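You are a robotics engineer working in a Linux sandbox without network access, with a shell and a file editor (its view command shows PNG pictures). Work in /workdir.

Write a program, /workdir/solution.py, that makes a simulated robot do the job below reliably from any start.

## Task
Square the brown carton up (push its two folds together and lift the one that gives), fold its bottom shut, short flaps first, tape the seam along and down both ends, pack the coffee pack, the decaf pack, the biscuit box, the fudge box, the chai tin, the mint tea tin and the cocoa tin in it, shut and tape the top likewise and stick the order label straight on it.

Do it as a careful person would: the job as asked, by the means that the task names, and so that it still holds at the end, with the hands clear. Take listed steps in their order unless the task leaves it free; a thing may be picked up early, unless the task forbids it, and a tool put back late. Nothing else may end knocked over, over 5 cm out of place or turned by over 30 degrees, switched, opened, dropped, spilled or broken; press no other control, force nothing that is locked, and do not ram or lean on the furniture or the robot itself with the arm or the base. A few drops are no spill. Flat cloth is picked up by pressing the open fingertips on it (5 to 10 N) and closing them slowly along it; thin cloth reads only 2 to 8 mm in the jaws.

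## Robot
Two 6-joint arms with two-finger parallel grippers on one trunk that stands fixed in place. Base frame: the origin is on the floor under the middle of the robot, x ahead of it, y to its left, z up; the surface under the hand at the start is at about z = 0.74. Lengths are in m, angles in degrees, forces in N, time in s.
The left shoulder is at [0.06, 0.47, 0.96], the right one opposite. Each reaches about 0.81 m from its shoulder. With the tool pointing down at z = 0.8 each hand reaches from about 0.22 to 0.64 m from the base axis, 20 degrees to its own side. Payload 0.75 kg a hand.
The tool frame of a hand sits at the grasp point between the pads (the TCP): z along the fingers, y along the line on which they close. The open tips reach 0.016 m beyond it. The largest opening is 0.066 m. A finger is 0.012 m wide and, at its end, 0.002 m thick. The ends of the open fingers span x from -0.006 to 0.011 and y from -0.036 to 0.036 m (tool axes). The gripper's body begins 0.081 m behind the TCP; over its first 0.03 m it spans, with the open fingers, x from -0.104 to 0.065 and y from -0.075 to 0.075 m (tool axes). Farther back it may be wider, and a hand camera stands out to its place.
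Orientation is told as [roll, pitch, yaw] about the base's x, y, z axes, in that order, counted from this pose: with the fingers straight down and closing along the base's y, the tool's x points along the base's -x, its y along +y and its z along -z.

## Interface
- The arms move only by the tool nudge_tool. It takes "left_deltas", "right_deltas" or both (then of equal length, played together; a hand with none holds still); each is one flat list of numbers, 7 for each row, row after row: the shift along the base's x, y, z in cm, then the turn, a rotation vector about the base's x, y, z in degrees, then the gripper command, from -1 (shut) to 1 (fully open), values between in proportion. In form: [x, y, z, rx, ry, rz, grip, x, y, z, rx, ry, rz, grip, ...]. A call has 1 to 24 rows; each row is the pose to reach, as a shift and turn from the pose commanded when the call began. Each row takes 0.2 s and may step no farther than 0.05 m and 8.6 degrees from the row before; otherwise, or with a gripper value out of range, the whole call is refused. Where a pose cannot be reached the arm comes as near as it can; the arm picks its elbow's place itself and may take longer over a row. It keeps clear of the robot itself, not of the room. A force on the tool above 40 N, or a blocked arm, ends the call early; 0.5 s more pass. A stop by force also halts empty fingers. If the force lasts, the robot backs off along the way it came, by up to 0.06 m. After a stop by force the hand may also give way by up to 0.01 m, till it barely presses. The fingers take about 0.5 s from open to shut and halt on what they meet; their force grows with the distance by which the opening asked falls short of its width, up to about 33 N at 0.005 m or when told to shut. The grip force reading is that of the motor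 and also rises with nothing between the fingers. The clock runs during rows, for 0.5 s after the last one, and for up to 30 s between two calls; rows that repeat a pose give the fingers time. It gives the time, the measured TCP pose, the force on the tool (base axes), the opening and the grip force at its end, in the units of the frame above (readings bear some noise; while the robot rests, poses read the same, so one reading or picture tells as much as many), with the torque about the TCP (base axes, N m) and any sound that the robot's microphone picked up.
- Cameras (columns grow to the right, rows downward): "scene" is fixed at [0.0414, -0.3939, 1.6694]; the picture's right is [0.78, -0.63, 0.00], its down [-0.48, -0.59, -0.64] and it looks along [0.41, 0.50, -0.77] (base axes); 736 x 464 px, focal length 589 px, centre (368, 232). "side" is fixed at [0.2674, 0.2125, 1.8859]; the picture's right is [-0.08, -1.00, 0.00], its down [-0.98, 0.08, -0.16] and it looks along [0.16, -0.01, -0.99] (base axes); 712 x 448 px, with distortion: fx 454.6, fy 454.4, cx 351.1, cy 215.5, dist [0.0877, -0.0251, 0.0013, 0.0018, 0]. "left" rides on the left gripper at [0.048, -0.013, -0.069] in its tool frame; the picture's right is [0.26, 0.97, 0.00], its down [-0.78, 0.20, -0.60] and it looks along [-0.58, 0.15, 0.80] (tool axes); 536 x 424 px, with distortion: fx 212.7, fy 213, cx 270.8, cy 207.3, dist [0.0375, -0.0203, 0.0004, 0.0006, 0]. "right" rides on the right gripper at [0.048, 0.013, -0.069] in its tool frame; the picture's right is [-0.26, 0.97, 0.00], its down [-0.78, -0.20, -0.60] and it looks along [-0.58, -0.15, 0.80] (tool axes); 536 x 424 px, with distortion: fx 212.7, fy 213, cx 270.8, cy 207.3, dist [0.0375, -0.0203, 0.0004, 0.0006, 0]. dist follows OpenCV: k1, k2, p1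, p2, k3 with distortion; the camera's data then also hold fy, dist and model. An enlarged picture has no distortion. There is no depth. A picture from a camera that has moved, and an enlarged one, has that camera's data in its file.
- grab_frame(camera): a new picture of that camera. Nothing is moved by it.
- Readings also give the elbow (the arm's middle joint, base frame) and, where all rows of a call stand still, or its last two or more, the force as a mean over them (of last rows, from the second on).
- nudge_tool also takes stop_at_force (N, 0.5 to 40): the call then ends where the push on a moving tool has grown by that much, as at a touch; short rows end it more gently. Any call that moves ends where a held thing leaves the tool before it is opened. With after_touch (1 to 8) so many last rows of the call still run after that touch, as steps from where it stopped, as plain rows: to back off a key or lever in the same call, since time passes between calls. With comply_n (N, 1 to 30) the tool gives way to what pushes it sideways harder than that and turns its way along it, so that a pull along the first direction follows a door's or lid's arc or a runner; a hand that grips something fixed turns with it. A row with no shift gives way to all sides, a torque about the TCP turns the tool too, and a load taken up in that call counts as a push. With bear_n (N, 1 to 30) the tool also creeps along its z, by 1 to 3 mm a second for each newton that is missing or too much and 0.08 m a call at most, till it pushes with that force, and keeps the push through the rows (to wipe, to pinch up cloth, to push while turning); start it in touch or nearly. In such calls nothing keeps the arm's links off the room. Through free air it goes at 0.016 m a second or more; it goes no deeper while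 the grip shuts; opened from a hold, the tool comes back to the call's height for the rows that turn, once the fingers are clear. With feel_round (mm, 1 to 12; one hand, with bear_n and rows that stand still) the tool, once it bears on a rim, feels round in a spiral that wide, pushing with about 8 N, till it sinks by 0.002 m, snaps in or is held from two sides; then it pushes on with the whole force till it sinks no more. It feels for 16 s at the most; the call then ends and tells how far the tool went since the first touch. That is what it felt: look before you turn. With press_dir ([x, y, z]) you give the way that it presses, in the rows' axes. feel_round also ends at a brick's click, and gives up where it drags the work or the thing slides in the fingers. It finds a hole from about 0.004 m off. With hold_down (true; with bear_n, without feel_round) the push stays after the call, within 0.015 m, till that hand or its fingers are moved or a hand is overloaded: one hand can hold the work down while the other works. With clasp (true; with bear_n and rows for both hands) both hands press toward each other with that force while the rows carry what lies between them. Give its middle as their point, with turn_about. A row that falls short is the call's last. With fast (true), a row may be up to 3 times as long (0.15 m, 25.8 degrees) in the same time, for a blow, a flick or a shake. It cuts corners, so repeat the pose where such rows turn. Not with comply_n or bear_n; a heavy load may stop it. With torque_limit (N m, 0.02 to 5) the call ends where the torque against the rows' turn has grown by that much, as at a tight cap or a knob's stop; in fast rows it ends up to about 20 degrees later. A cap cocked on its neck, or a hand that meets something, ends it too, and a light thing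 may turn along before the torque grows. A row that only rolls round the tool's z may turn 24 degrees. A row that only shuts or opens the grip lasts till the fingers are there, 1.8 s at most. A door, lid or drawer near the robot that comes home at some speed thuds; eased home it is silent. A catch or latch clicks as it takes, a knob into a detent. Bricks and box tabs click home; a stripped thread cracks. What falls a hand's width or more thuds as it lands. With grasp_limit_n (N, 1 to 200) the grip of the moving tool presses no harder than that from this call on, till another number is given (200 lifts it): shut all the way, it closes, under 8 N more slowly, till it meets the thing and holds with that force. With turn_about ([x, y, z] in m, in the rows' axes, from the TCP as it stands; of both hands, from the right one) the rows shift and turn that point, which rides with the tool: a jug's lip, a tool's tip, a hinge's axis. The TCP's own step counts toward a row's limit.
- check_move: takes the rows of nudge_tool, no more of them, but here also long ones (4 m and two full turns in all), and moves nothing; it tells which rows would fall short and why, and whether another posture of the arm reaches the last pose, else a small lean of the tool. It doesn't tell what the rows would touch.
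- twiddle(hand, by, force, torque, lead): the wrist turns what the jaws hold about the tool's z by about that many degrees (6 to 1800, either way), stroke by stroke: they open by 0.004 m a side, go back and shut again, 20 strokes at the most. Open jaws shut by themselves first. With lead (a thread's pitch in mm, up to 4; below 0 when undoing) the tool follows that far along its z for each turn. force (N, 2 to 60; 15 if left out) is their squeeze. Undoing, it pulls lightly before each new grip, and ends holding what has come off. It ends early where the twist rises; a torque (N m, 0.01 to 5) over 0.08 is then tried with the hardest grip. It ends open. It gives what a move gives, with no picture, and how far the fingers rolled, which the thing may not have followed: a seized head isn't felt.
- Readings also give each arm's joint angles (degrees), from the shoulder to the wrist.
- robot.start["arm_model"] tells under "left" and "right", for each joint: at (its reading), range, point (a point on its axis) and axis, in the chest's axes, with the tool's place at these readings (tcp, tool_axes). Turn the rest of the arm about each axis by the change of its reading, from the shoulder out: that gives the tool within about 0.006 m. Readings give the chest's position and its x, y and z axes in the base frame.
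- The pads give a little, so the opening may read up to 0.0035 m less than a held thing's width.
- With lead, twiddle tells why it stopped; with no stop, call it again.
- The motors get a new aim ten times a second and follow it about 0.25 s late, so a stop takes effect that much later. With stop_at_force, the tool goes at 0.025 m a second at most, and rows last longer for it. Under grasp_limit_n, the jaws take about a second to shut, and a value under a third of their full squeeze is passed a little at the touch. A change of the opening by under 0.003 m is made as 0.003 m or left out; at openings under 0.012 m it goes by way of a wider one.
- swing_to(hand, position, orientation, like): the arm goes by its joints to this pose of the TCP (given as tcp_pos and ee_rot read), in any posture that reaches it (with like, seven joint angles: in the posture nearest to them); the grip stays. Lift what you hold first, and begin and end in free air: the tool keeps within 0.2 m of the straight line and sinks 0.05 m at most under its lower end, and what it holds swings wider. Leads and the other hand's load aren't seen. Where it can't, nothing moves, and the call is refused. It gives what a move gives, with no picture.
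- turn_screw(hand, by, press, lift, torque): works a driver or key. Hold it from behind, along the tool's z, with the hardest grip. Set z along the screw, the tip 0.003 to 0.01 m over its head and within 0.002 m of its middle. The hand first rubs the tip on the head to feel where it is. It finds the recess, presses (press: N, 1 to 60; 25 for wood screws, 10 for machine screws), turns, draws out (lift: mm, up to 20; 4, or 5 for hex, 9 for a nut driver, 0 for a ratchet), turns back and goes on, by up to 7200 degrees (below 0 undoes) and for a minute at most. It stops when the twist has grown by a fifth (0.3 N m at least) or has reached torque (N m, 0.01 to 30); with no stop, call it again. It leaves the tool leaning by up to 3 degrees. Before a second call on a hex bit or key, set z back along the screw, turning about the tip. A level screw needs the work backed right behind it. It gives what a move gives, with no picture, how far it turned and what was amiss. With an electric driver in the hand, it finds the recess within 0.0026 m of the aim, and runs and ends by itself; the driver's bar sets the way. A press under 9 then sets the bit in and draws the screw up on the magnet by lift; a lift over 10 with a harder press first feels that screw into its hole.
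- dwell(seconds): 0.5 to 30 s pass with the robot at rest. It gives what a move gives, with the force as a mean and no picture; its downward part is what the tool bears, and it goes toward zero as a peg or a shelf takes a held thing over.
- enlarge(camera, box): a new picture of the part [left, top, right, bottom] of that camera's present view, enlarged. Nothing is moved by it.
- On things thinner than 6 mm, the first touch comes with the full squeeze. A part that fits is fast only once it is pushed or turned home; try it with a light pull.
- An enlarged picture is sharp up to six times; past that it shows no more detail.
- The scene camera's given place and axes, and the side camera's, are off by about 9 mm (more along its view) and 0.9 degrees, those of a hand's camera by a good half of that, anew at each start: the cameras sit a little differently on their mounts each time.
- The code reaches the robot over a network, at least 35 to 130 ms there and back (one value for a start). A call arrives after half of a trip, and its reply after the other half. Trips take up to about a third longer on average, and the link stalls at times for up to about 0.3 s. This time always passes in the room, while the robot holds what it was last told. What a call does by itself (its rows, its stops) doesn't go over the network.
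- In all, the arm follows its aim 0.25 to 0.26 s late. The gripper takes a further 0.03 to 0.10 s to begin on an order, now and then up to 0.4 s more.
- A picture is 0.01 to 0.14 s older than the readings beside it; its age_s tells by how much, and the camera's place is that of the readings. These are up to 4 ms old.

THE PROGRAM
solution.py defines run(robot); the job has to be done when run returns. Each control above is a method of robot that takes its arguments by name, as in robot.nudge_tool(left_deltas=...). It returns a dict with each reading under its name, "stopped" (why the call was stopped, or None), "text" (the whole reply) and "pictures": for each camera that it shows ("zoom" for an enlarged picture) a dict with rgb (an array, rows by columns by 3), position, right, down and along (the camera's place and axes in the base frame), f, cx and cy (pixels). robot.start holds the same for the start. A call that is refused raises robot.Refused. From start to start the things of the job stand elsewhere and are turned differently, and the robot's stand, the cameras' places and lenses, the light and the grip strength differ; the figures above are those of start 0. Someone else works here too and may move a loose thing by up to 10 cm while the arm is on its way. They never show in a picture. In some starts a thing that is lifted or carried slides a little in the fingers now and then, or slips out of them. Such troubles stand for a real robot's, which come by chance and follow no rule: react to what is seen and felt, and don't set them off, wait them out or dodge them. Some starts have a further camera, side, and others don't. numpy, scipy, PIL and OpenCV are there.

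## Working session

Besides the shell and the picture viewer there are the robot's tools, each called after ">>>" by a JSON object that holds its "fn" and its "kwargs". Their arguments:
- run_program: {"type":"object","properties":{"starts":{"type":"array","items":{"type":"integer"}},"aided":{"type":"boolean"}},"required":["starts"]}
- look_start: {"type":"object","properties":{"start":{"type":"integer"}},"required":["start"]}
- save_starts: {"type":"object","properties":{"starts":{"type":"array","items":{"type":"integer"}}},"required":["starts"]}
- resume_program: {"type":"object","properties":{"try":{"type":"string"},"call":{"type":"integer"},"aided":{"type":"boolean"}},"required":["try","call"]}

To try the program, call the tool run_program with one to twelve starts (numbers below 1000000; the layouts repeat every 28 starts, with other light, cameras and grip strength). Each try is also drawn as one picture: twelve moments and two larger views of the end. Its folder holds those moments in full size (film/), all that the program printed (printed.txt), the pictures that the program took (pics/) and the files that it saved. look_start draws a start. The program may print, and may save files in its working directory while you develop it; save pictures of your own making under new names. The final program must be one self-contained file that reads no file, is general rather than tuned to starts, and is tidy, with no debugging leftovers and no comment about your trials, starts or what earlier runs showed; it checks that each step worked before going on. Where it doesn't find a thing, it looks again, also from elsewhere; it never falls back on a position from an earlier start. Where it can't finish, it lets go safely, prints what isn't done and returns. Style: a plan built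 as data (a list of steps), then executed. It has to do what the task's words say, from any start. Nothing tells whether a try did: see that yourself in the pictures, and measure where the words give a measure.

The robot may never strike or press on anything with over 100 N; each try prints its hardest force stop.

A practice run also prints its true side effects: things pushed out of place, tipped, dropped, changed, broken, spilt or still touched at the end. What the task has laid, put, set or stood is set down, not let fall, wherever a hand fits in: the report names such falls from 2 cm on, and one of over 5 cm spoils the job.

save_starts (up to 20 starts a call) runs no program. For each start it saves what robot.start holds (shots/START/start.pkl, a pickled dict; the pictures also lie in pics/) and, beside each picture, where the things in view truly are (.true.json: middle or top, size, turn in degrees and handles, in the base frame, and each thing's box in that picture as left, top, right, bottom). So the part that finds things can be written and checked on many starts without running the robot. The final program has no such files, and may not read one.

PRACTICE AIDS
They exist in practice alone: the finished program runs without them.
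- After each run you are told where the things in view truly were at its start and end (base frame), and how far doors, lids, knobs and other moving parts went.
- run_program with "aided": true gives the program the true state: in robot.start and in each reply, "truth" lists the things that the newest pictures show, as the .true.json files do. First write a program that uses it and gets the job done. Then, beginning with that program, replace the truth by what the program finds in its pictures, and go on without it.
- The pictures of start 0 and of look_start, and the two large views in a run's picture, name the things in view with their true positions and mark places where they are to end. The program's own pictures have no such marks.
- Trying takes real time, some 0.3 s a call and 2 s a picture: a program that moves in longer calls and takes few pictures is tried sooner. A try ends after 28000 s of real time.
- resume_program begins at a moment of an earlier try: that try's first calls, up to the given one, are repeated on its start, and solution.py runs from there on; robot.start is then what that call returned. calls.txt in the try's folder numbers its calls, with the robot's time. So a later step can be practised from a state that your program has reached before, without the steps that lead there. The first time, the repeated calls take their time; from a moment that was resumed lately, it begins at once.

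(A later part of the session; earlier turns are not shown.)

```bash
cd /workdir; cat src/job.py src/fold.py
```

```text
# ---------------------------------------------------------------- the job: looking

# pairs of places from which the two hands look round: x, y, z and turns about x, y, z from pointing down
SURVEY = [((0.36, 0.39, 0.91, -40, -5, 90), (0.51, -0.01, 0.95, 35, -30, 75)),
          ((0.46, 0.13, 1.11, -50, -30, 90), (0.47, -0.44, 0.92, 35, 5, 90)),
          ((0.40, 0.12, 0.94, 15, -30, 60), (0.30, -0.41, 0.94, 25, -20, 90)),
          ((0.43, 0.22, 0.90, -50, 20, 0), (0.49, -0.41, 0.91, 45, -10, 0)),
          ((0.44, 0.16, 0.90, 0, -10, -90), (0.45, -0.25, 1.00, 45, -25, -90)),
          ((0.30, 0.24, 0.92, -20, -30, -90), (0.33, -0.36, 1.03, 0, -15, 0)),
          ((0.36, 0.32, 0.90, -40, -20, -15), (0.45, -0.03, 0.92, 40, 5, 30)),
          ((0.36, 0.35, 1.03, 0, -10, 0), (0.35, -0.02, 0.99, 5, -25, 30))]
# the table, the beam that carries the arms, and what stands at the table's back
ROOM = [(Pose((0.5, 0, TABLE - 0.1)), (1.2, 2.4, 0.2)), (Pose((0, 0, 0.7)), (0.3, 1.2, 0.28)), (Pose((0.86, 0.1, 0.87)), (0.2, 0.7, 0.26))]
UNSEEN = (Pose((0.5, 0, TABLE)), (0.6, 1.6, 0.16))  # what may stand on the table before it has been looked over
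SPOT = vec(0.39, -0.05)  # where both hands reach all round the carton


class Eyes:
    """Keeps track of where the things are."""

    def __init__(self, robot):
        self.rig = Rig(robot, self.obstacles)
        self.arms = self.left, self.right = self.rig.arms
        self.carton, self.gun, self.label = Carton(), tape_gun(), order_label()
        self.goods = {item.name: item for item in goods()}
        self.things = [self.gun, self.label, *self.goods.values()]
        self.gun_home = self.held = self.holding = None

    def obstacles(self, *but):
        if self.carton.pose is None:
            return ROOM + [UNSEEN]
        return ROOM + [block for thing in [self.carton] + self.things if thing not in but for block in thing.bulk()]

    def look_round(self):
        views = []
        for pair in SURVEY:
            poses = [Pose(p[:3], rot(X, p[3]) @ rot(Y, p[4]) @ rot(Z, p[5]) @ DOWN) for p in pair]
            self.rig.travel({arm: [pose, pose] for arm, pose in zip(self.arms, poses)}, grip=1)
            views += [self.rig.look(arm) for arm in self.arms]
        return views

    def survey(self):
        """Looks the table over, finds the things and learns the arms' and cameras' errors from them."""
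        views, flat = self.look_round(), flat_carton()
        for arm in self.arms:
            study_hand(arm, [view for view in views if view.arm is arm])
        calibrate(self.arms, views, self.gun, flat, list(self.goods.values()))
        for arm in self.arms:
            arm.read(self.rig.reply)
            arm.aim = arm.pose
        if flat.pose is None:
            raise Failed("the carton isn't found")
        flat.arrange(vec(*flat.state[:2], wrap(flat.state[2], 180)))
        self.carton.arrange(np.r_[(flat.pose @ (Y * WIDTH / 2))[:2], flat.state[2], 2, np.zeros(8)])
        for thing in self.things:
            if thing.pose is None:
                self.pick_out(thing, views, BENCH)
        for thing in self.things:
            if thing.pose is None:
                self.find(thing)
        self.gun_home = self.gun.state

    def are_found(self):
        return self.gun_home is not None

    def pick_out(self, thing, views, area):
        """Searches an area for a thing; leaves it where it was thought to be unless it is found."""
        known = thing.state, thing.pose
        others = [other for other in self.things if other is not thing and other.pose and other.on_table]
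        avoid = [(other.pose @ other.foot, other.size[1] / 2 + 0.012) for other in others]
        if self.carton.pose and not self.carton.lying and thing in self.things:
            avoid += [(self.carton.pose @ (x * X), 0.1) for x in (-0.04, 0.04)]
        place, fit = search(views, thing, area, avoid)
        if fit > 0.45:
            thing.arrange(place)
            if refine(views, thing) > 0.45:
                return True
        thing.state, thing.pose = known
        return False

    def confirm(self, thing, views):
        """Updates a thing's place from fresh pictures; false if they don't show it thereabouts."""
        known = thing.state
        if thing is self.carton:
            sigma = np.r_[0.02, 0.02, 6, np.zeros(9)]
            stays = match(views, thing, sigma) > 0.8 and np.all(np.abs(thing.state - known) <= sigma * 0.7)
            thing.arrange(known)
            return stays
        if refine(views, thing) > 0.7:
            return True
        thing.arrange(known)
        return self.pick_out(thing, views, around(known, 0.13))

    def seek(self, thing):
        """Looks for a thing where it was, from several sides, and then all over the table; gives whether it is found."""
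        if thing.pose:
            target = thing.pose @ (Z * thing.size[2])
            for arm in sorted(self.arms, key=lambda arm: norm(arm.shoulder - target)):
                for swing in (0, 50, -50):
                    toward = rot(Z, swing) @ unit((arm.shoulder - target) * vec(1, 1, 0))
                    pose = self.rig.vantage(arm, target, [target + out * toward + up * Z for out, up in ((0.08, 0.25), (0.18, 0.25), (0.2, 0.35))])
                    if pose:
                        self.rig.travel({arm: [pose, pose]}, grip=1)
                        if self.pick_out(thing, [self.rig.look(arm)], around(thing.state, 0.15)):
                            return True
        return self.pick_out(thing, self.look_over(), BENCH)

    def find(self, thing):
        if thing is self.carton:
            self.watch()
        elif not self.seek(thing):
            raise Failed("the %s isn't found" % thing.name)

    def look_over(self):
        """Pictures of the whole table from high up."""
        views = []
        for arm in self.arms:
            for x, y in ((0.6, 0.05), (0.3, 0.05), (0.33, 0.5), (0.6, 0.45)):
                target = vec(x, y * arm.side, TABLE)
                pose = self.rig.vantage(arm, target, [vec(0.6 * x + 0.12, (0.5 * y + 0.17) * arm.side, z) for z in (1.16, 1.1, 1.2)])
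                if pose:
                    self.rig.travel({arm: [pose, pose]}, grip=1)
                    views.append(self.rig.look(arm))
        return views

    def stand_back(self, *arms, forward=0.0):
        """Takes hands to where they are out of the way and see the carton."""
        target, poses = self.carton.pose.p + 0.02 * Z, {}
        for arm in arms:
            eyes = [vec(target[0] + x + forward, target[1] + y * arm.side, z) for x, y, z in
                    ((-0.04, 0.3, 1.14), (-0.04, 0.3, 1.08), (-0.06, 0.24, 1.16), (-0.1, 0.36, 1.1), (0, 0.36, 1.05))]
            poses[arm] = [self.rig.vantage(arm, target, eyes)] * 2
            if poses[arm][0] is None:
                raise Failed("the %s hand can't see the carton" % arm.name)
        self.rig.travel(poses, grip=1)

    def watch(self, *arms):
        """Looks at the carton and fits its place and its folds; gives the pictures."""
        carton, arms, views = self.carton, arms or self.arms, []
        known = carton.state
        sigma = np.r_[0.04, 0.04, 12, 30 if carton.lying else 3, np.zeros(4), np.full(4, 0 if carton.lying else 20)]
        for forward in (0, 0.14, -0.1):
            self.stand_back(*arms, forward=forward)
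            views += [self.rig.look(arm) for arm in arms]
            for turn in (0, 35, -35, 70, -70):
                carton.arrange(known + turn * (np.arange(12) == 2))
                if match(views, carton, sigma) > 0.85 and refine(views, carton, sigma / 4) > 0.6:
                    return views
            carton.arrange(known)
            views = views[-len(arms):]
        raise Failed("the carton isn't as it should be")

    def stays(self, thing, paths):
        """Takes open hands along {arm: [pose, ...]} as long as a look from each pose shows a thing where it was."""
        before = thing.pose
        for poses in zip(*paths.values()):
            self.rig.travel({arm: [pose] for arm, pose in zip(paths, poses)}, grip=1)
            self.rig.settle(*paths, within=0.003)
            if not self.confirm(thing, [self.rig.look(arm) for arm in paths]):
                self.find(thing)
                return False
            if np.any(np.array(before.gap(thing.pose)) > (0.015, 8)):
                return False
        return True

    def approach(self, thing, plan):
        """Brings the hands to where they begin on a thing; `plan` gives their paths and whatever else it has chosen, which is handed on."""
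        for _ in range(5):
            paths, choice = plan()
            if self.stays(thing, paths):
                return choice
        raise Failed("the %s doesn't stay put" % thing.name)

    def set_down(self, arm, pose, opening, speed=0.05):
        """Lowers what a hand holds onto what is to bear it, and opens the jaws so far."""
        thing, arm.weight = arm.holds, 0.0
        self.rig.push(arm, pose, speed=speed, hold=1)
        thing.on_table = True
        arm.carry()
        self.rig.grip(arm, opening, hold=2)


def best_of(options, what):
    """The choice with the highest score among (score, choice); a score of None rules it out."""
    options = [option for option in options if option[0] is not None]
    if not options:
        raise Failed("there is no way to " + what)
    return max(options, key=lambda option: option[0])[1]


def ease(arm, poses, room=None, enough=10.0):
    """How much an arm has to spare at the tightest of some poses, up to enough; None if it can't take them all."""
    spare = enough
    for pose in poses:
        spare = min(spare, arm.slack(pose))
        if spare < 1:
            return None
    if np.abs(np.diff([arm.postures(pose)[0][0] for pose in poses], axis=0)).max(initial=0) > 140:
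        return None
    if room:
        spare = min(spare, min(room(pose) for pose in poses) / 0.001 + 1)
    return spare if spare >= 1 else None


def less(score, cost):
    return None if score is None else score - cost
# ---------------------------------------------------------------- the job: the carton


def on_flap(top, outward, along, fold, radius, off=0.0):
    """A point on an upper flap's outer face, or so far off it, and that face's normal; `outward` tells which flap."""
    hinge = outward * (vec(LENGTH, WIDTH, 0) + BOARD) / 2 + along + Z * (HINGES[int(outward[1] != 0)] - HINGES[1])
    c, s = math.cos(math.radians(fold)), math.sin(math.radians(fold))
    normal = outward * c + Z * s
    return top @ (hinge + radius * (Z * c - outward * s) + (BOARD + off) * normal), top.R @ normal


def pinch(flap, along, depth, skew, roll):
    """The tool pose that has a flap between the pads, so far from its free edge."""
    return flap.pose @ Pose((along, 0, FLAP - depth), tool_axes(rot(Y, skew) @ -Z, roll * Y))


class Folder(Eyes):
    """Squares, moves, folds and turns the carton."""

    def square(self):
        """Pushes the flat carton's folds together, raises the one that gives and creases the tube open."""
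        rig, left, right, carton = self.rig, self.left, self.right, self.carton
        base = lambda: Pose(vec(*carton.state[:2], TABLE), rot(Z, carton.state[2]))

        def fence(shear, x):
            up = np.interp(shear, [62, 100], [0, 0.065])
            axes = tool_axes(lean(np.interp(shear, [30, 62, 100], [8, 24, 58]), -90), Y)
            return base() @ fingertip(vec(x, 0.124 - up / math.tan(math.radians(shear)), 0.002 + up), axes)

        def straddle(shear, forward):
            fold = vec(0, -0.117, 0.0065) - WIDTH * rot(X, -shear) @ Y
            return base() @ fingertip(fold, rot(X, np.interp(shear, [10, 90], [15, 40])) @ tool_axes(lean(forward, 0), Y), -0.033)

        def plan():
            shear, across = carton.state[SHEAR], base().R[:, 1]
            room = rig.clearance(left, 0.0, self.obstacles(carton)[1:])
            stand = lambda x: fence(shear, x).shifted(0.008 * across + 0.003 * Z)
            places = [(less(ease(left, [stand(x), fence(100, x)], room), 100 * abs(x)), x) for x in (0, -0.015, 0.015, -0.03, 0.03)]
            if all(score is None for score, _ in places):
                self.fetch(min(self.goods.values(), key=lambda item: item.gap(stand(0).p)))
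                return plan()
            x = best_of(places, "hold the carton's fold")
            forward = best_of([(less(ease(right, [straddle(s, f) for s in (2, 60, 133)], enough=5), f / 10), f) for f in (15, 22, 30, 38)], "reach the carton's fold")
            return {left: [stand(x).shifted(0.075 * Z)], right: [straddle(shear, forward).shifted(0.07 * Z - 0.013 * across)]}, (x, forward)

        x, forward = self.approach(carton, plan)
        first, across = carton.state[SHEAR], base().R[:, 1]
        rig.grip(left, 0, grasp_limit_n=200)
        rig.follow({left: [fence(first, x).shifted(0.008 * across + 0.003 * Z)], right: [straddle(first, forward).shifted(-0.013 * across)]}, speed=0.1)
        rig.settle(left, right)
        rig.follow({left: [fence(first, x)], right: [straddle(first, forward)]}, loads={left: -4 * Z}, speed=0.03, touching=self.arms)
        push = lambda s: (base().R @ unit(LENGTH * Y + WIDTH * rot(X, -s) @ Y) * np.interp(s, [2, 20, 45, 90, 135], [16, 14, 8, 3, 3])
                          - np.interp(s, [80, 100], [0, 6]) * Z)
        shears = [first, first] + [s for s in (10, 20, 30, 40, 50, 55, 62, 70, 80, 90, 100) if s > first]
        rig.follow({left: [fence(s, x) for s in shears], right: [straddle(s, forward) for s in shears]}, speed=0.07, touching=self.arms,
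                   loads={left: [-0.85 * (push(s) @ across) * across - np.interp(s, [55, 62], [4, 0]) * Z for s in shears],
                          right: [push(s) for s in shears]})
        rig.push(left, left.aim.shifted(0.02 * across), left.aim.shifted(0.14 * across + 0.06 * Z), speed=0.2)
        rig.push(right, *[straddle(s, forward) for s in (110, 120, 133)], load=[push(s) for s in (110, 120, 133)], speed=0.07)
        rig.wait(8)
        rig.push(right, *[straddle(s, forward) for s in (125, 115, 105, 95, 85)], load=np.outer([-5, -5, -4, -2, 0], Z), speed=0.08)
        rig.move(right, right.aim.back(0.06))
        carton.expect(SHEAR, 88)
        self.watch()

    def is_square(self):
        return abs(self.carton.state[SHEAR] - 90) < 10

    def carry_by_flap(self, options, way, what):
        """Pinches a flap in the easiest of some manners, (cost, arm, flap, along, depth, skew, roll), and takes the carton along a way."""
        rig, carton = self.rig, self.carton
        hover = lambda pose, distance: pose.back(distance).shifted(0.02 * Z)

        def plan():
            scored = []
            for cost, arm, flap, *manner in options:
                pose = pinch(carton.pieces[flap], *manner)
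                poses = [place @ carton.pose.inv() @ pose for place in way()]
                scored.append((less(ease(arm, [hover(pose, 0.06)] + poses + [poses[-1].back(0.06)]), cost), (arm, pose)))
            arm, pose = best_of(scored, what)
            return {arm: [hover(pose, 0.045)]}, (arm, pose)

        arm, pose = self.approach(carton, plan)
        rig.move(arm, pose, speed=0.08, grip=jaws(0.045))
        if rig.grip(arm, 0, grasp_limit_n=200) < 0.0008:
            raise Failed("the flap isn't between the fingers")
        rig.push(arm, *[place @ carton.pose.inv() @ pose for place in way()], speed=0.1, spin=35)
        rig.grip(arm, 0.04, hold=2)
        rig.move(arm, arm.aim.back(0.06))

    def stand_up(self):
        """Stands the tube on the work spot with its bottom flaps up."""
        carton = self.carton
        end = Pose(vec(*SPOT, TABLE + HINGES[1] + FLAP), np.column_stack([Y, X, -Z]))
        half = vec(LENGTH / 2 + BOARD, WIDTH / 2 + BOARD, HINGES[1] + FLAP)

        def way():
            poses = [carton.pose.toward(end, t) for t in np.linspace(0, 1, 17)]
            return [Pose(vec(*pose.p[:2], TABLE + np.abs(pose.R[2]) @ half + 0.04), pose.R) for pose in poses] + [end]

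        self.carry_by_flap([(skew / 10 + 40 * along, arm, LOWER[1], -arm.side * along, 0.012, -arm.side * skew, roll) for arm in self.arms
                            for along in (0.025, 0.06) for skew in (30, 45, 60, 75) for roll in (1, -1)], way, "stand the carton up")
        carton.lying = False
        carton.arrange(np.r_[SPOT, 90, 90, np.zeros(8)])
        self.watch()

    def is_standing(self):
        return not self.carton.lying

    def shift(self, yaw, lift):
        """Brings the carton onto the work spot at a yaw, by an upright long flap."""
        carton = self.carton
        end = lambda: Pose(vec(*SPOT, carton.pose.p[2]), rot(Z, yaw))
        way = lambda: [carton.pose.toward(end(), t).shifted(lift * Z) for t in np.linspace(0, 1, 7)] + [end()]
        for _ in range(4):
            if np.all(np.array(carton.pose.gap(end())) < (0.015, 5)):
                return
            self.carry_by_flap([(abs(skew) / 20 + abs(carton.state[flap]) / 3, arm, flap, 0, 0.016, skew, roll) for arm in self.arms
                                for flap in LONG for skew in (0, -20, 20, -35, 35) for roll in (1, -1)], way, "move the carton")
            carton.expect([0, 1, 2], [*SPOT, yaw])
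            self.watch()
        raise Failed("the carton doesn't get to the work spot")

    def fold_short(self, most, slants):
        """Folds both short flaps in, past level, and holds them there till the creases keep them down."""
        rig, carton = self.rig, self.carton

        def hand(arm, fold, off=0.0):
            top = carton.top.turned(Z, 180 * (carton.state[2] < 0))
            point, normal = on_flap(top, arm.side * X, -0.042 * Y, fold, 0.055, off)
            slant = np.tan(np.radians([np.interp(fold, [0, most], slants), 25]))
            return fingertip(point, top.R @ tool_axes(-vec(arm.side * slant[0], slant[1], 1), X)), normal

        def sweep(folds, force):
            rig.follow({arm: [hand(arm, fold)[0] for fold in folds] for arm in self.arms}, speed=0.08, touching=self.arms,
                       loads={arm: [-force(fold) * hand(arm, fold)[1] for fold in folds] for arm in self.arms})

        first = lambda: min(0, *carton.state[SHORT])
        self.approach(carton, lambda: ({arm: [hand(arm, first(), 0.03)[0].shifted(0.06 * Z)] for arm in self.arms}, None))
        rig.follow({arm: [arm.aim] * 3 + [hand(arm, first(), 0.014)[0]] for arm in self.arms}, grips=dict.fromkeys(self.arms, -1), grasp_limit_n=200)
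        rig.settle(*self.arms, within=0.003)
        sweep(np.linspace(first(), most, 14), lambda fold: np.interp(fold, [0, 70], [0, 6.5]))
        rig.wait(8)
        sweep(np.linspace(most - 15, most / 2, 5), lambda fold: np.interp(fold, [most / 2 + 15, most - 15], [0, 3]))
        rig.follow({arm: [arm.aim.shifted(0.14 * Z)] for arm in self.arms})
        carton.expect(SHORT, 0.61 * most)
        self.watch()

    def are_folded(self, flaps, least):
        return self.carton.state[flaps].min() > least

    def trap_short(self):
        """Wedges the springy short flaps down and folds one long flap over them, which then keeps them in."""
        rig, left, right, carton = self.rig, self.left, self.right, self.carton
        wedge = lambda: carton.top @ fingertip(vec(0.052, 0.015, -0.008), rot(Y, -20) @ tool_axes(lean(12, 90), -X), -0.034)

        def hand(fold):
            pose = max((fingertip(vec(0.097, (WIDTH + BOARD) / 2, 0.055), tool_axes(lean(45, 180), roll * Y)) for roll in (1, -1)), key=lambda p: p.R[2, 0])
            return carton.top @ pose.turned(X, fold, Y * (WIDTH + BOARD) / 2)

        first = lambda: hand(carton.state[LONG[0]])
        self.approach(carton, lambda: ({left: [wedge().shifted(0.14 * Z)], right: [first().back(0.065)]}, None))
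        rig.follow({left: [wedge().shifted(0.06 * Z)], right: [first()]}, speed=0.08, grips={right: jaws(0.033)})
        if rig.grip(right, 0, grasp_limit_n=200) < 0.0008:
            raise Failed("the flap isn't between the fingers")
        rig.push(left, wedge(), load=-3 * Z)
        rig.push(right, *map(hand, (10, 20, 30, 45)), load=-4 * Z, spin=25)
        rig.push(left, wedge().shifted(0.14 * Z), wedge().shifted(0.15 * Z + 0.1 * Y), speed=0.12)
        rig.push(right, hand(55), hand(70), load=-4 * Z, spin=25)
        rig.wait(4)
        rig.push(right, hand(55), hand(40), spin=25)
        rig.grip(right, 0.033, hold=2)
        rig.move(right, hand(40).back(0.07))
        carton.expect(LONG[0], 40)
        self.watch()

    def fold_long(self):
        """Folds both long flaps shut; the left hand stays on them, a finger on each."""
        rig, left, right, carton = self.rig, self.left, self.right, self.carton

        def hand(arm, share, off=0.0):
            first = carton.state[LONG[arm is right]]
            fold = max(min(first, 0) + share, min(share, 15) + min(first, 40) - 5)
            point, normal = on_flap(carton.top, arm.side * Y, X * (-0.027 if arm is left else -0.05), min(fold, 90), np.interp(fold, [0, 45], [0.076, 0.064]), off)
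            axes = carton.top.R @ tool_axes(lean(45 if arm is left else 52, -90 * arm.side), -X)
            return fingertip(point, axes, -0.033 * (arm is left)), normal * np.clip(0.2 + share / 20, 0, 1)

        self.approach(carton, lambda: ({arm: [hand(arm, 0, 0.04)[0].shifted(0.04 * Z)] for arm in self.arms}, None))
        rig.follow({arm: [arm.aim] * 2 + [hand(arm, 0, 0.014)[0]] for arm in self.arms}, grips={right: -1}, grasp_limit_n=200)
        rig.settle(left, right, within=0.003)
        shares = np.linspace(0, 90 - min(0, *carton.state[LONG]), 10)
        rig.follow({arm: [hand(arm, share)[0] for share in shares] for arm in self.arms}, speed=0.06, touching=self.arms,
                   loads={arm: [-7 * hand(arm, share)[1] for share in shares] for arm in self.arms})
        pivot = left.aim @ vec(0.0025, -0.033, 0.016)
        way = [left.aim.turned(carton.top.R[:, 1], 7, pivot).turned(Z, turn, pivot) for turn in (0, 13, 26, 38)] + [left.aim.turned(Z, 38, pivot)]
        rig.push(left, *way, load=np.outer([-7, -7, -7, -7, -15], Z), spin=25)
        self.holding = left.aim
        rig.move(right, right.aim.shifted(0.015 * Z), right.aim.back(0.12).shifted(0.03 * Z))
        carton.expect(UPPER, 90)
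        self.watch(right)
        if not self.are_folded(LONG, 80):
            raise Failed("a long flap isn't held down")

    def turn_over(self):
        """Takes the carton between two fingertips below its middle, so that it swings over as it is lifted, and sets it down."""
        rig, carton = self.rig, self.carton

        def hand(arm, x, height, roll, off=0.0):
            along = lean(79, -90 * arm.side)
            axes = tool_axes(along, rot(along, roll * arm.side) @ (-arm.side * X))
            return carton.pose @ fingertip(vec(x, arm.side * (WIDTH / 2 + BOARD + off), TABLE + height - carton.pose.p[2]), axes)

        def go(*way, force=6.0, **options):
            rig.follow({arm: [hand(arm, *point) for point in way] for arm in self.arms}, speed=0.1, touching=self.arms,
                       loads={arm: -arm.side * force * carton.pose.R[:, 1] for arm in self.arms}, **options)

        self.approach(carton, lambda: ({arm: [hand(arm, 0.012, 0.15, 55, 0.06)] for arm in self.arms}, None))
        rig.follow({arm: [arm.aim] * 3 + [hand(arm, 0.012, 0.101, 55, 0.012)] for arm in self.arms}, grips=dict.fromkeys(self.arms, -1), grasp_limit_n=200)
        rig.settle(*self.arms)
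        go((0.012, 0.101, 55), hold=1)
        go((0.012, 0.21, 55))
        go((0.027, 0.21, 125), (0.042, 0.21, 170))
        go((0.042, 0.15, 170), hold=4)
        go((0.002, 0.12, 170), (-0.018, 0.0905, 170))
        go((-0.018, 0.0905, 170, 0.005), (-0.018, 0.11, 170, 0.04), (-0.018, 0.16, 170, 0.06), force=0.0)

    def is_open_side_up(self):
        """Whether the carton stands with its taped side out of sight."""
        carton = self.carton
        carton.expect(LOWER + UPPER, [90] * 4 + [0] * 4)
        if taped_share(self.watch(), carton.top.shifted((FLAP - BOARD) * Z), SEAM) > 0.5:
            carton.expect(LOWER + UPPER, [0] * 4 + [90] * 4)
        return not self.are_folded(LONG, 45)
```

```bash
cd /workdir; cat src/tape.py src/pack.py
```

```text
# ---------------------------------------------------------------- the job: taping

GUN_HANDLE = vec(-0.052, -0.017, 0.029)
GUN_GRIP = Pose(GUN_HANDLE, tool_axes(lean(53, 0), -Y))
ROLLER = 0.012  # its radius


class HeldGun(Thing):
    """The gun in a hand; its state is how far it has slid and turned in the fingers."""

    def __init__(self, gun, arm):
        super().__init__(gun.name, gun.parts, gun.blocks)
        self.gun, self.arm = gun, arm
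        self.arrange(np.zeros(6))

    def arrange(self, state):
        self.state = np.array(state, float)
        self.arm.carry(self.gun, GUN_GRIP.inv() @ Pose(GUN_HANDLE + state[:3], from_turn(state[3:])) @ Pose(-GUN_HANDLE))
        self.pose = self.arm.pose @ self.arm.in_hand

    def hand_for(self, top, x, z, pitch):
        """The tool pose that has the gun upright over the seam, nose down by a pitch, with its roller at x, z."""
        return top @ Pose((x, 0, z), rot(Y, pitch) @ rot(X, 90)) @ Pose(-self.gun.contact) @ self.arm.in_hand.inv()


class Taper(Folder):
    """Works the tape gun."""

    def take_gun(self):
        rig, right, gun = self.rig, self.right, self.gun
        self.approach(gun, lambda: ({right: [(gun.pose @ GUN_GRIP).shifted(up * Z) for up in (0.09, 0.05)]}, None))
        rig.move(right, (gun.pose @ GUN_GRIP).shifted(0.03 * Z), grip=jaws(0.052), speed=0.1)
        rig.move(right, gun.pose @ GUN_GRIP, speed=0.08)
        if not 0.017 < rig.grip(right, 0, hold=4, grasp_limit_n=200) < 0.027:
            raise Failed("the gun's handle isn't between the fingers")
        self.held, gun.on_table = HeldGun(gun, right), False
        rig.push(right, right.aim.shifted(0.08 * Z), speed=0.1)
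        self.check_gun()

    def check_gun(self):
        """Sees how far the gun has slid and swung in the fingers."""
        views, held, fits = [self.rig.look(self.right)], self.held, []
        known = held.state
        for slide in (0, 0.008, -0.008, 0.016):
            for swing in (0, 7, -7, -14):
                held.arrange(known + vec(slide, 0, 0, 0, swing, 0))
                fits.append((refine(views, held, (0.01, 0.001, 0.005, 1.5, 8, 2)), held.state))
        fit, state = max(fits, key=lambda fit: fit[0])
        held.arrange(state if fit > 0.5 else known)
        if fit <= 0.5:
            raise Failed("the gun isn't in the hand as it should be")

    def put_gun(self):
        """Lays the gun back where it was found."""
        rig, right, gun = self.rig, self.right, self.gun
        over = lambda height: (gun.pose @ right.in_hand.inv()).shifted(height * Z)
        for _ in range(3):
            if gun.on_table and np.all(np.abs(wrap(gun.state - self.gun_home)) < (0.02, 0.02, 15)):
                return
            if gun.on_table:
                self.take_gun()
            gun.arrange(self.gun_home)
            rig.travel({right: [over(0.06)]}, speed=0.15, spin=30)
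            self.check_gun()
            rig.move(right, over(0.012), speed=0.1)
            rig.settle(right, within=0.003)
            self.set_down(right, over(0.0), 0.052)
            rig.move(right, right.aim.shifted(0.07 * Z), grip=1)
            if not self.confirm(gun, [rig.look(right)]):
                self.find(gun)
        raise Failed("the gun isn't back in its place")

    def roll(self, way, normal=Z, force=0.0, extra=0.0):
        """Rolls the gun through points (x, z, pitch) on a face of the carton; gives the extra load that keeps up the force."""
        rig, left, right, top = self.rig, self.left, self.right, self.carton.top
        for point in way:
            push = -(force + extra) * top.R @ normal
            rig.follow({right: [self.held.hand_for(top, *point)], left: [self.holding]}, speed=0.06, spin=25, touching=self.arms,
                       loads={right: push, left: -16 * Z - 0.3 * push * vec(1, 1, 0)})
            extra = np.clip(extra + 0.5 * (force - right.felt() @ top.R @ normal), -0.3 * force, 0.3 * force + 4 * normal[2]) if force else 0.0
        return extra

    def hop(self, *way):
        """Takes the gun through the air to its next face."""
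        self.rig.move(self.right, *[self.held.hand_for(self.carton.top, *point) for point in way], speed=0.08, spin=25)
        self.check_gun()
        self.rig.move(self.right, self.held.hand_for(self.carton.top, *way[-1]))
        self.rig.settle(self.right, within=0.003)

    def tape(self, far, near):
        """Runs the tape up the far end, along the seam and down the near end, so far on each, and cuts it there."""
        rig, left, right, top = self.rig, self.left, self.right, self.carton.top
        wall, along = LENGTH / 2 + BOARD + ROLLER, lambda *xs: [(x, ROLLER + BOARD / 2, np.interp(x, [-0.115, 0.115], [35, 60])) for x in xs]
        rig.travel({right: [self.held.hand_for(top, wall + 0.03, 0.0, 72)]}, speed=0.15, spin=30)
        for force in (7, 8, 9.5):
            self.hop((wall + 0.02, -far, 76))
            rig.sounds.clear()
            self.roll([(wall, -far, 76), (wall, -far, 76), (wall, 0.02 - far, 75), (wall, -0.03, 73), (wall, -0.012, 70)], X, force)
            if "rip" in rig.sounds:
                break
            self.roll([(wall + 0.02, -0.012, 70)])
        else:
            raise Failed("the tape doesn't take on the far end")
        self.roll([(wall + 0.002, -0.004, 69)])
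        self.hop((wall + 0.002, 0.022, 65), (0.112, 0.022, 60))
        extra = self.roll(along(0.11, 0.11, 0.085, 0.06, 0.04), Z, 9, 2)
        self.holding = top @ fingertip(vec(-0.02, 0.062, 0), tool_axes(lean(45, -90), -X))
        rig.move(left, left.aim.shifted(0.02 * Z), self.holding.shifted(0.03 * Z + 0.02 * top.R[:, 1]), self.holding.shifted(0.012 * Z), speed=0.1)
        self.roll(along(0.04, 0.01, -0.02, -0.05, -0.08, -0.104), Z, 9, extra)
        self.roll([(-0.116, 0.018, 34)])
        self.hop((-wall - 0.012, 0.018, 33), (-wall - 0.012, -0.014, 30))
        self.roll([(-wall, -0.014, 30), (-wall, -0.016, 30), (-wall, -0.032, 31), (-wall, -near, 35)], -X, 7)
        for pitch in (41, 47, 54, 60, 66):
            if "snap" not in rig.sounds:
                self.roll([(-wall, -near, pitch)], -X, 4)
        self.roll([(-wall - 0.03, -near, 50)])
        rig.move(right, self.held.hand_for(top, -wall - 0.03, 0.04, 50), speed=0.1)
        if "snap" not in rig.sounds:
            raise Failed("the tape isn't cut")
        rig.move(left, left.aim.shifted(0.02 * Z), left.aim.back(0.08).shifted(0.03 * Z))

    def is_taped(self):
        """Whether the upper flaps lie shut, with tape along the seam and down both ends."""
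        views, top = self.watch(), self.carton.top
        if not self.are_folded(LONG, 82) or taped_share(views, top, SEAM) < 0.85:
            return False
        for end in (1, -1):
            line = [(end * (LENGTH / 2 + BOARD), 0, z) for z in np.linspace(-0.012, -0.03, 7)]
            pose = self.rig.vantage(self.right, top @ line[3], [top @ vec(end * x, -y, z) for x, y, z in
                                                                ((0.25, 0.06, 0.12), (0.22, 0.1, 0.1), (0.2, 0.1, 0.16), (0.19, 0.15, 0.2))])
            if pose:
                self.rig.travel({self.right: [pose, pose]})
                views = [self.rig.look(self.right)]
            if taped_share(views, top, line) < 0.6:
                return False
        return True
# ---------------------------------------------------------------- the job: packing

PACKING_YAW, FLOOR, WORK_RADIUS = -55, -0.0965, 0.165
SLOTS = {"coffee pack": (-0.055, 0.058), "decaf pack": (0.055, 0.058), "biscuit box": (-0.045, -0.058), "fudge box": (0.06, -0.058),
         "chai tin": (0.06, -0.003), "mint tea tin": (0, -0.003), "cocoa tin": (-0.06, -0.003)}


def way_down(pose):
    """The poses by which a hand comes to a good."""
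    return [pose.back(0.08).shifted(0.025 * Z), pose.back(0.022).shifted(0.015 * Z), pose]


def pushed_round(item, end, side, angle):
    """A good's pose once a push on a long side, near an end, has turned it so far."""
    pivot = -end * X * (0.27 * norm(item.size[:2])) ** 2 / (item.size[0] / 2 - 0.011)
    return item.pose.turned(Z, -end * side * angle, item.pose @ pivot)


def way_round(item, end, side, angle, axes):
    """The poses by which shut fingers with these axes push a good round."""
    def hand(share, off=0.0, up=0.0):
        pose = pushed_round(item, end, side, angle * share)
        off += 0.006 + max(0.0, 0.014 * side * pose.R[:, 1] @ axes[:, 2] / -axes[2, 2])
        return fingertip(pose @ (item.size * vec(end / 2, side / 2, 1) + vec(-0.011 * end, side * off, up - 0.014)), axes)
    return [hand(0, 0.01, 0.03).back(0.06), hand(0, 0.01, 0.025), hand(0, 0.01), *map(hand, np.linspace(0, 1, 5)), hand(1, 0.008, 0.02).back(0.05)]


def way_in(arm, top, item, grasp):
    """The best way of a good from above the carton into its slot, with its score; goods along a wall go in tilted."""
    (x, y), options = SLOTS[item.name], []
    row = round(y / 0.06)
    for yaw, tilt, dx in product((0, 180), (20, 24, 28) if row else (0,), (0, -0.008, 0.008)):
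        slot = Pose((x + dx, y, FLOOR + 0.003), rot(Z, yaw)).turned(X, row * tilt, vec(0, y - row * item.size[1] / 2, FLOOR + 0.003))
        hull = slot @ grasp @ HAND_HULL
        fit = (vec(LENGTH, WIDTH) / 2 - np.abs(hull[hull[:, 2] < FLAP + 0.012, :2])).min()
        if fit > 0.005:
            low = top @ slot @ grasp
            above = [low.shifted(0.22 * Z).turned(np.cross(low.p - arm.shoulder, Z), turn) for turn in (0, 10, 20, 30)]
            way = [next((pose for pose in above if arm.slack(pose) > 5), above[-1]), low.shifted(0.11 * Z), low]
            options.append((less(ease(arm, way, enough=6), abs(dx) / 0.01 + tilt / 15 - min(fit, 0.012) / 0.0015), way))
    return max((option for option in options if option[0] is not None), key=lambda option: option[0], default=None)


def packing_carton():
    """The carton as it is to stand for packing."""
    carton = Carton()
    carton.lying = False
    carton.arrange(np.r_[SPOT, PACKING_YAW, 90, np.full(4, 90), np.zeros(4)])
    return carton


class Packer(Taper):
    """Moves the goods."""

    def picks(self, item, blocks, pose=None):
        """The free ways to take a good by its long sides: (score, (arm, the good's turn that the grasp is told in, grasp))."""
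        spare = 0.4 * (item.size[0] - item.size[1])
        for arm in self.arms:
            room = self.rig.clearance(arm, 0.064, blocks)
            for along, tilt, yaw in product({0.0, -spare, spare}, (0, -12, 12, -24, 24, -33, 33, -41, 41, -48, 48), range(0, 360, item.period)):
                turn, grasp = Pose(R=rot(Z, yaw)), fingertip(vec(along, 0, item.size[2] - 0.018), tool_axes(lean(tilt, 0), Y))
                way = way_down((pose or item.pose) @ turn @ grasp)
                score = ease(arm, way[::-1]) and room(way[0]) > 0.01 and ease(arm, way[:0:-1], room, 8)
                if score:
                    yield score - abs(along) / 0.01 - 2 * (tilt / 30) ** 2, (arm, turn, grasp)

    def turns(self, item, blocks):
        """The free ways to turn a good on the table so that it can then be gripped: (score, (arm, manner))."""
        for end, side, angle in product((1, -1), (1, -1), (25, 40, 55, 70)):
            pose = pushed_round(item, end, side, angle)
            then = gap_to(blocks[1:], pose @ item.balls[:, :3]) > 0.028 and sorted(score for score, _ in self.picks(item, blocks, pose))
            for arm in self.arms if then else []:
                room, out = self.rig.clearance(arm, 0, blocks), unit((item.pose.p - arm.shoulder) * vec(1, 1, 0))
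                for tilt, roll in product((15, 25, 33, 40), (1, -1)):
                    manner = end, side, angle, tool_axes(out * math.tan(math.radians(tilt)) - Z, roll * np.cross(Z, out))
                    way = way_round(item, *manner)
                    score = ease(arm, way) and ease(arm, way, room, 6)
                    if score:
                        yield score + then[-1] + min(len(then), 12) / 2 - tilt / 8 - angle / 30, (arm, manner)

    def plan_packing(self, item, carton):
        """The best pick that takes a good straight into a carton, if there is one."""
        best = (-np.inf, None)
        for score, (arm, turn, grasp) in sorted(self.picks(item, self.obstacles(item, self.carton) + carton.bulk()), key=lambda pick: -pick[0]):
            way = score + 14 > best[0] and way_in(arm, carton.top, item, grasp)
            if way and score + way[0] > best[0]:
                best = (score + way[0], (arm, turn, grasp))
        return best[1]

    def lift(self, item, choose):
        """Takes a good up by the pick that `choose` gives; gives the arm that has it."""
        rig = self.rig

        def plan():
            arm, turn, grasp = pick = choose()
            self.stand_back(rig.other(arm))
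            return {arm: way_down(item.pose @ turn @ grasp)[:2]}, pick

        arm, turn, grasp = self.approach(item, plan)
        way = way_down(item.pose @ turn @ grasp)
        rig.move(arm, way[1], way[2], speed=0.08)
        if not -0.008 < rig.grip(arm, 0, hold=9, grasp_limit_n=12) - item.size[1] < 0.007:
            raise Failed("the %s isn't between the fingers" % item.name)
        item.on_table = False
        arm.carry(item, grasp.inv())
        rig.push(arm, way[1], way[0], speed=0.1)
        return arm

    def turn(self, item):
        """Turns a far good with a fingertip till it points to the arm."""
        rig = self.rig

        def plan():
            arm, manner = best_of(self.turns(item, self.obstacles(item)), "reach the " + item.name)
            self.stand_back(rig.other(arm))
            return {arm: way_round(item, *manner)[:2]}, (arm, manner)

        arm, manner = self.approach(item, plan)
        way = way_round(item, *manner)
        rig.grip(arm, 0, grasp_limit_n=200)
        rig.move(arm, way[1], way[2], speed=0.06)
        rig.push(arm, *way[3:], speed=0.04)
        item.arrange(place_of(pushed_round(item, *manner[:3])))
        self.find(item)

    def spare_place(self, arm, busy):
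        """The hand's way to a free place, outside some circles, from where the good that it holds can be packed."""
        item, carton, blocks = arm.holds, self.carton, self.obstacles()[1:]
        room, came_from = self.rig.clearance(arm, 0.066, blocks), item.state
        busy = busy + [(SPOT, WORK_RADIUS + 0.06)] + [(carton.state[:2] + (0, y), 0.13) for y in (-0.3, 0.17) if carton.lying]
        spots = [vec(x, y, TABLE) for x in np.arange(0.29, 0.63, 0.025) for y in np.arange(-0.45, 0.56, 0.025)
                 if all(norm(at - (x, y)) > radius for at, radius in busy)]
        cost = lambda spot: (norm(spot[:2] - came_from[:2]) - 5 * min(gap_to(blocks, [spot]), 0.09)
                             + 3 * max(0.55, min(norm((spot - other.shoulder)[:2]) for other in self.arms)))
        for spot in sorted(spots, key=cost)[:80]:
            for yaw in range(0, 360, 30):
                item.arrange([*spot[:2], yaw])
                way = way_down(item.pose @ arm.in_hand.inv())
                free = gap_to(blocks, item.pose @ item.balls[:, :3]) > 0.045 and ease(arm, way[::-1])
                if free and (ease(arm, way, room) or 0) > 7 and self.plan_packing(item, packing_carton()):
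                    return way
        raise Failed("there is no place for the " + item.name)

    def put_aside(self, arm, *busy):
        way = self.spare_place(arm, list(busy))
        self.rig.travel({arm: way[:2]})
        self.rig.settle(arm)
        self.set_down(arm, way[2], 0.066)
        self.rig.move(arm, way[1], way[0], speed=0.12)

    def can_move(self, item, blocks):
        return any(self.picks(item, blocks)) or any(self.turns(item, blocks))

    def fetch(self, item):
        """Brings a good to where it is out of the way and easier to pack from, or else the neighbour that hems it in."""
        busy = []
        if not self.can_move(item, self.obstacles(item)):
            busy.append((item.state[:2], 0.25))
            near = sorted((other for other in self.goods.values() if other is not item and other.on_table and other.gap(item.state) < 0.2
                           and self.can_move(other, self.obstacles(other))), key=lambda other: other.gap(item.state))
            item = next((other for other in near if self.can_move(item, self.obstacles(item, other))), (near + [item])[0])
        if any(self.picks(item, self.obstacles(item))):
            self.put_aside(self.lift(item, lambda: best_of(self.picks(item, self.obstacles(item)), "take the " + item.name)), *busy)
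        else:
            self.turn(item)

    def in_the_way(self):
        """The goods that lie where the carton is to be worked on, or that no hand could get at once it stands there."""
        blocks = ROOM + packing_carton().bulk()
        return [item for item in self.goods.values() if item.gap(SPOT) < WORK_RADIUS or not self.can_move(item, blocks)]

    def make_room(self):
        for item in self.in_the_way():
            self.fetch(item)

    def has_room(self):
        return not self.in_the_way()

    def pack(self, name):
        rig, item, carton = self.rig, self.goods[name], self.carton

        def choose():
            for _ in range(4):
                pick = self.plan_packing(item, carton)
                if pick:
                    return pick
                self.fetch(item)
            raise Failed("there is no way to pack the " + name)

        arm = self.lift(item, choose)
        way = way_in(arm, carton.top, item, arm.in_hand.inv())[1]
        rig.travel({arm: way[:1]})
        if not self.confirm(carton, [rig.look(rig.other(arm))]):
            raise Failed("the carton has moved")
        rig.move(arm, way[1], speed=0.12)
        rig.settle(arm)
        self.set_down(arm, way[2], item.size[1] + 0.008, speed=0.08)
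        item.on_table = False
        rig.push(arm, way[1], way[0], speed=0.12)

    def sees_inside(self, item):
        """Looks down into the carton for a good."""
        floor = self.carton.top @ Pose(FLOOR * Z)
        for arm in self.arms:
            pose = self.rig.vantage(arm, floor.p, [floor.p + vec(x, y * arm.side, z) for x, y, z in ((0, 0.01, 0.34), (-0.03, 0.04, 0.33), (-0.04, 0.07, 0.36))])
            if pose:
                self.rig.travel({arm: [pose, pose]}, grip=1)
                place, fit = search([self.rig.look(arm)], item, around(floor.p, 0.11))
                if fit > 0.4 and np.all(np.abs(floor.inv() @ vec(*place[:2], TABLE))[:2] < (LENGTH / 2, WIDTH / 2)):
                    return True
                self.stand_back(arm)
        return False

    def is_packed(self, name):
        """Looks for a good where it was left, in the carton or on the table, and if it isn't seen there, in the other place."""
        item = self.goods[name]
        here, there = (self.seek, self.sees_inside) if item.on_table else (self.sees_inside, self.seek)
        if not here(item) and there(item):
            item.on_table = not item.on_table
        return not item.on_table
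```

```bash
cd /workdir; cat src/label.py src/plan.py; cat ed.py; cat off.py
```

```text
# ---------------------------------------------------------------- the job: the label

LABEL_PLACE = Pose((0, -0.043, BOARD / 2))  # on the carton's top, beside the seam
LABEL_BEND = vec(-0.019, 0, 0)  # where the label bends when its free end is raised


class Labeller(Packer):
    """Takes the label from its feeder and sticks it on."""

    def take_label(self):
        """Pinches the label's free end, bending it up, and peels the label off its feeder."""
        rig, right, label = self.rig, self.right, self.label
        sheet = lambda: label.pose @ Pose(label.size[2] * Z)
        beside = lambda frame, grip, *way: [frame @ Pose((x, 0, z)) @ grip for x, z in way]
        coming, leaving = [(-0.08, 0.05), (-0.04, -0.012), (-0.004, -0.012)], [(-0.02, 0.004), (-0.07, 0.045), (-0.09, 0.105)]

        def plan():
            room, options = rig.clearance(right, 0.03, self.obstacles(label)), []
            for tilt, skew, roll in product((30, 35, 42), (10, -10, 20, -20, 30, -30), (1, -1)):
                grip = Pose(LABEL_BEND, rot(Y, tilt)) @ fingertip(-0.022 * X, rot(Z, skew) @ tool_axes(X, roll * Z))
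                scores = [ease(right, beside(sheet(), grip, *coming, *leaving), room),
                          ease(right, beside(self.carton.top @ LABEL_PLACE, grip, (0.024, 0.1), (0, 0), (-0.06, 0.04)))]
                options.append((less(all(scores) and sum(scores) or None, abs(tilt - 35) / 3 + abs(skew) / 10), grip))
            grip = best_of(options, "take the label")
            return {right: beside(sheet(), grip, coming[0])}, grip

        self.stand_back(self.left)
        grip = self.approach(label, plan)
        rig.move(right, right.aim, right.aim, *beside(sheet(), grip, coming[1]), grip=jaws(0.03), speed=0.1, grasp_limit_n=200)
        rig.settle(right)
        rig.move(right, *beside(sheet(), grip, coming[2]), speed=0.05)
        rig.settle(right)
        rig.push(right, sheet() @ grip, grip=-1, hold=3)
        right.carry(label, (Pose(label.size[2] * Z) @ grip).inv())
        rig.push(right, *beside(sheet(), grip, *leaving))

    def stick_label(self):
        """Lays the hanging label down from its far end, holds it with one finger while the other hand lets go, and smooths it."""
        rig, left, right = self.rig, self.left, self.right
        place = lambda: self.carton.top @ LABEL_PLACE
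        grip = Pose(-self.label.size[2] * Z) @ right.in_hand.inv()
        hand = lambda *way: [place() @ Pose((x, 0, z)) @ grip for x, z in way]
        finger = lambda x, z=0.0: place() @ fingertip(vec(x, 0, z), tool_axes(lean(52, -80), -X))
        rig.travel({right: hand((0.024, 0.11))}, speed=0.15, spin=30)
        if not self.confirm(self.carton, [rig.look(left)]):
            self.watch(left)
        rig.move(right, *hand((0.024, 0.077)), speed=0.1)
        rig.settle(right)
        rig.push(right, *hand((0.024, 0.052), (0.008, 0.027), (-0.001, 0.007)))
        right.carry()
        rig.travel({left: [finger(0.03, 0.05), finger(0.03, 0.015)]}, grip=-1)
        rig.settle(left)
        rig.push(left, finger(0.03), load=-8 * Z)
        rig.grip(right, 0.01, hold=2)
        rig.push(right, *hand((-0.016, 0.007), (-0.034, 0.009), (-0.064, 0.04)))
        rig.move(left, finger(0.03, 0.03))
        self.stand_back(right)
        rig.move(left, finger(0.045, 0.015))
        rig.push(left, finger(0.045), finger(0.0), finger(-0.045), load=-8 * Z)
        rig.move(left, finger(-0.045, 0.05))

    def is_labelled(self):
        """Whether the label lies flat and straight on the carton's top."""
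        self.stand_back(*self.arms)
        views, top = [self.rig.look(arm) for arm in self.arms], self.carton.top @ Pose(Z * BOARD / 2)
        stuck = order_label(top.p[2] - TABLE)
        if not self.pick_out(stuck, views, around(top.p, 0.1)):
            return False
        return abs(wrap(stuck.state[2] - self.carton.state[2], 90)) < 6
# ---------------------------------------------------------------- the plan


class Job(Labeller):
    def let_go(self):
        """Draws the hands back from whatever they are at, and sets down what they still hold."""
        rig = self.rig
        for arm in self.arms:
            if arm.holds and arm.holds is not self.label and arm.opening < 0.01:
                arm.holds.on_table = True
                arm.carry()
            if not arm.holds:
                rig.grip(arm, max(0.04, arm.opening), grasp_limit_n=200)
            room, pose = rig.clearance(arm, arm.opening), arm.aim
            ways = [[pose.back(0.05).shifted(0.03 * Z)], [pose.shifted(0.06 * Z)], [pose.back(0.04)], [pose.shifted(0.1 * Z), pose.shifted(0.2 * Z)]]
            way = max((way for way in ways if ease(arm, way)), default=[pose],
                      key=lambda way: min(room(way[-1]), 0.02) + min(room(pose.toward(way[0], 0.5)), 0.01))
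            rig.move(arm, *way, speed=0.1)
        for arm in self.arms:
            if arm.holds in self.goods.values():
                self.put_aside(arm)
        if not self.gun.on_table:
            self.put_gun()

    def recover(self):
        self.let_go()
        if self.carton.pose:
            self.watch()


SHUT_AND_TAPE = [(Job.fold_long,), (Job.take_gun,), (Job.tape, 0.07, 0.055), (Job.put_gun,)]
# stages: what is to be done, the steps that do it, and the check that tells whether it is
PLAN = [
    ("find the things", [(Job.survey,)], (Job.are_found,)),
    ("make room for the carton", [(Job.make_room,)], (Job.has_room,)),
    ("square the carton up", [(Job.square,)], (Job.is_square,)),
    ("stand it up", [(Job.stand_up,)], (Job.is_standing,)),
    ("fold the bottom's short flaps", [(Job.shift, 90, 0.02), (Job.fold_short, 150, (45, 0))], (Job.are_folded, SHORT, 70)),
    ("shut and tape the bottom", [(Job.shift, -18, 0.02), *SHUT_AND_TAPE], (Job.is_taped,)),
    ("turn the carton over", [(Job.turn_over,)], (Job.is_open_side_up,)),
    *[("pack the " + name, [(Job.watch,), (Job.shift, PACKING_YAW, 0.003), (Job.pack, name)], (Job.is_packed, name)) for name in SLOTS],
    ("fold the top's short flaps", [(Job.watch,), (Job.shift, -68, 0.003), (Job.fold_short, 122, (32, 8))], (Job.are_folded, SHORT, 55)),
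    ("fold a long flap over them", [(Job.trap_short,)], (Job.are_folded, LONG[:1], 25)),
    ("shut and tape the top", [(Job.shift, -18, 0.003), *SHUT_AND_TAPE], (Job.is_taped,)),
    ("stick the label on", [(Job.take_label,), (Job.stick_label,)], (Job.is_labelled,)),
]
TRIES = 4


def do_stage(job, name, steps, check):
    """Does a stage's steps till its check is passed; after a mishap, the check tells whether they are still needed."""
    call = lambda step, *arguments: step(job, *arguments)
    for attempt in range(TRIES):
        try:
            if attempt:
                job.recover()
                if call(*check):
                    return True
            for step in steps:
                call(*step)
            if call(*check):
                return True
            print("%s: it didn't work" % name)
        except (Failed, job.rig.robot.Refused) as trouble:
            print("%s: %s" % (name, trouble))
    return False


def run(robot):
    job = Job(robot)
    for done, stage in enumerate(PLAN):
        if not do_stage(job, *stage):
            print("Not done: " + "; ".join(name for name, _, _ in PLAN[done:]))
            try:
                job.let_go()
            except (Failed, robot.Refused) as trouble:
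                print("letting go: %s" % trouble)
            return
    print("Done.")
def sub(f,a,b,n=1):
    f='/workdir/src/'+f; s=open(f).read(); assert s.count(a)>=1,(f,a); open(f,'w').write(s.replace(a,b) if n==0 else s.replace(a,b,n))
def cut(f,a,b,new):
    """replace from marker a up to marker b (None: the end)"""
    f='/workdir/src/'+f; s=open(f).read(); i=s.index(a); j=s.index(b,i) if b else len(s); open(f,'w').write(s[:i]+new+s[j:])
import sys,pickle,json,glob,os,types,time
exec(''.join(open(f'/workdir/src/{n}.py').read()+'\n' for n in 'core see calib rig job fold tape pack label plan'.split() if os.path.exists(f'/workdir/src/{n}.py')))
from PIL import Image
np.set_printoptions(precision=4, suppress=True, linewidth=200)
def ints(v): return '(' + ','.join(str(int(round(float(x)))) for x in v) + ')'
start=pickle.load(open('/workdir/shots/0/start.pkl','rb'))
job=Job(types.SimpleNamespace(start=start)); L,R=job.arms; rig=job.rig; carton=job.carton
def load(f):
    d=pickle.load(open(f,'rb')); V=[]
    for s in d['views']:
        v=View.__new__(View); v.rgb=cv2.imdecode(s['jpg'],1); v.pose=Pose(*s['pose']); v.K,v.dist=s['K'],s['dist']; v.size=np.array(v.rgb.shape[1::-1]); v.masks={}
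        v.clear=np.unpackbits(s['clear'])[:v.size.prod()].reshape(v.size[::-1])>0; v.balance(s['grey']); v.arm=L if s['arm']=='left' else R; v.hand=Pose(*s['tool']); V.append(v)
    carton.lying=d['carton'][1]
    if d['carton'][0] is not None: carton.arrange(d['carton'][0])
    for t in job.things:
        if d['things'][t.name] is not None and len(d['things'][t.name])==3: t.arrange(d['things'][t.name])
    return V,d
def draw(v,*things,gain=1.3):
    im=np.clip(v.rgb*float(gain),0,255).astype(np.uint8)
    for t in things:
        for p in t.pieces:
            for _,E in p.parts:
                for a,b,*_ in E:
                    P=p.pose@np.linspace(a,b,6)
                    if ((v.pose.inv()@P)[:,2]>0.01).all(): cv2.polylines(im,[np.int32((v.project(P)-0.5)*16)],False,(0,255,255),1,cv2.LINE_AA,4)
    return im
def sheet(ims,cols=3,scale=1.0):
    ims=list(ims); ims+=[ims[0]*0]*(-len(ims)%cols)
    Image.fromarray(cv2.resize(np.vstack([np.hstack(ims[i:i+cols]) for i in range(0,len(ims),cols)]),None,fx=scale,fy=scale,interpolation=cv2.INTER_AREA)).save('/workdir/v/a.png')
```

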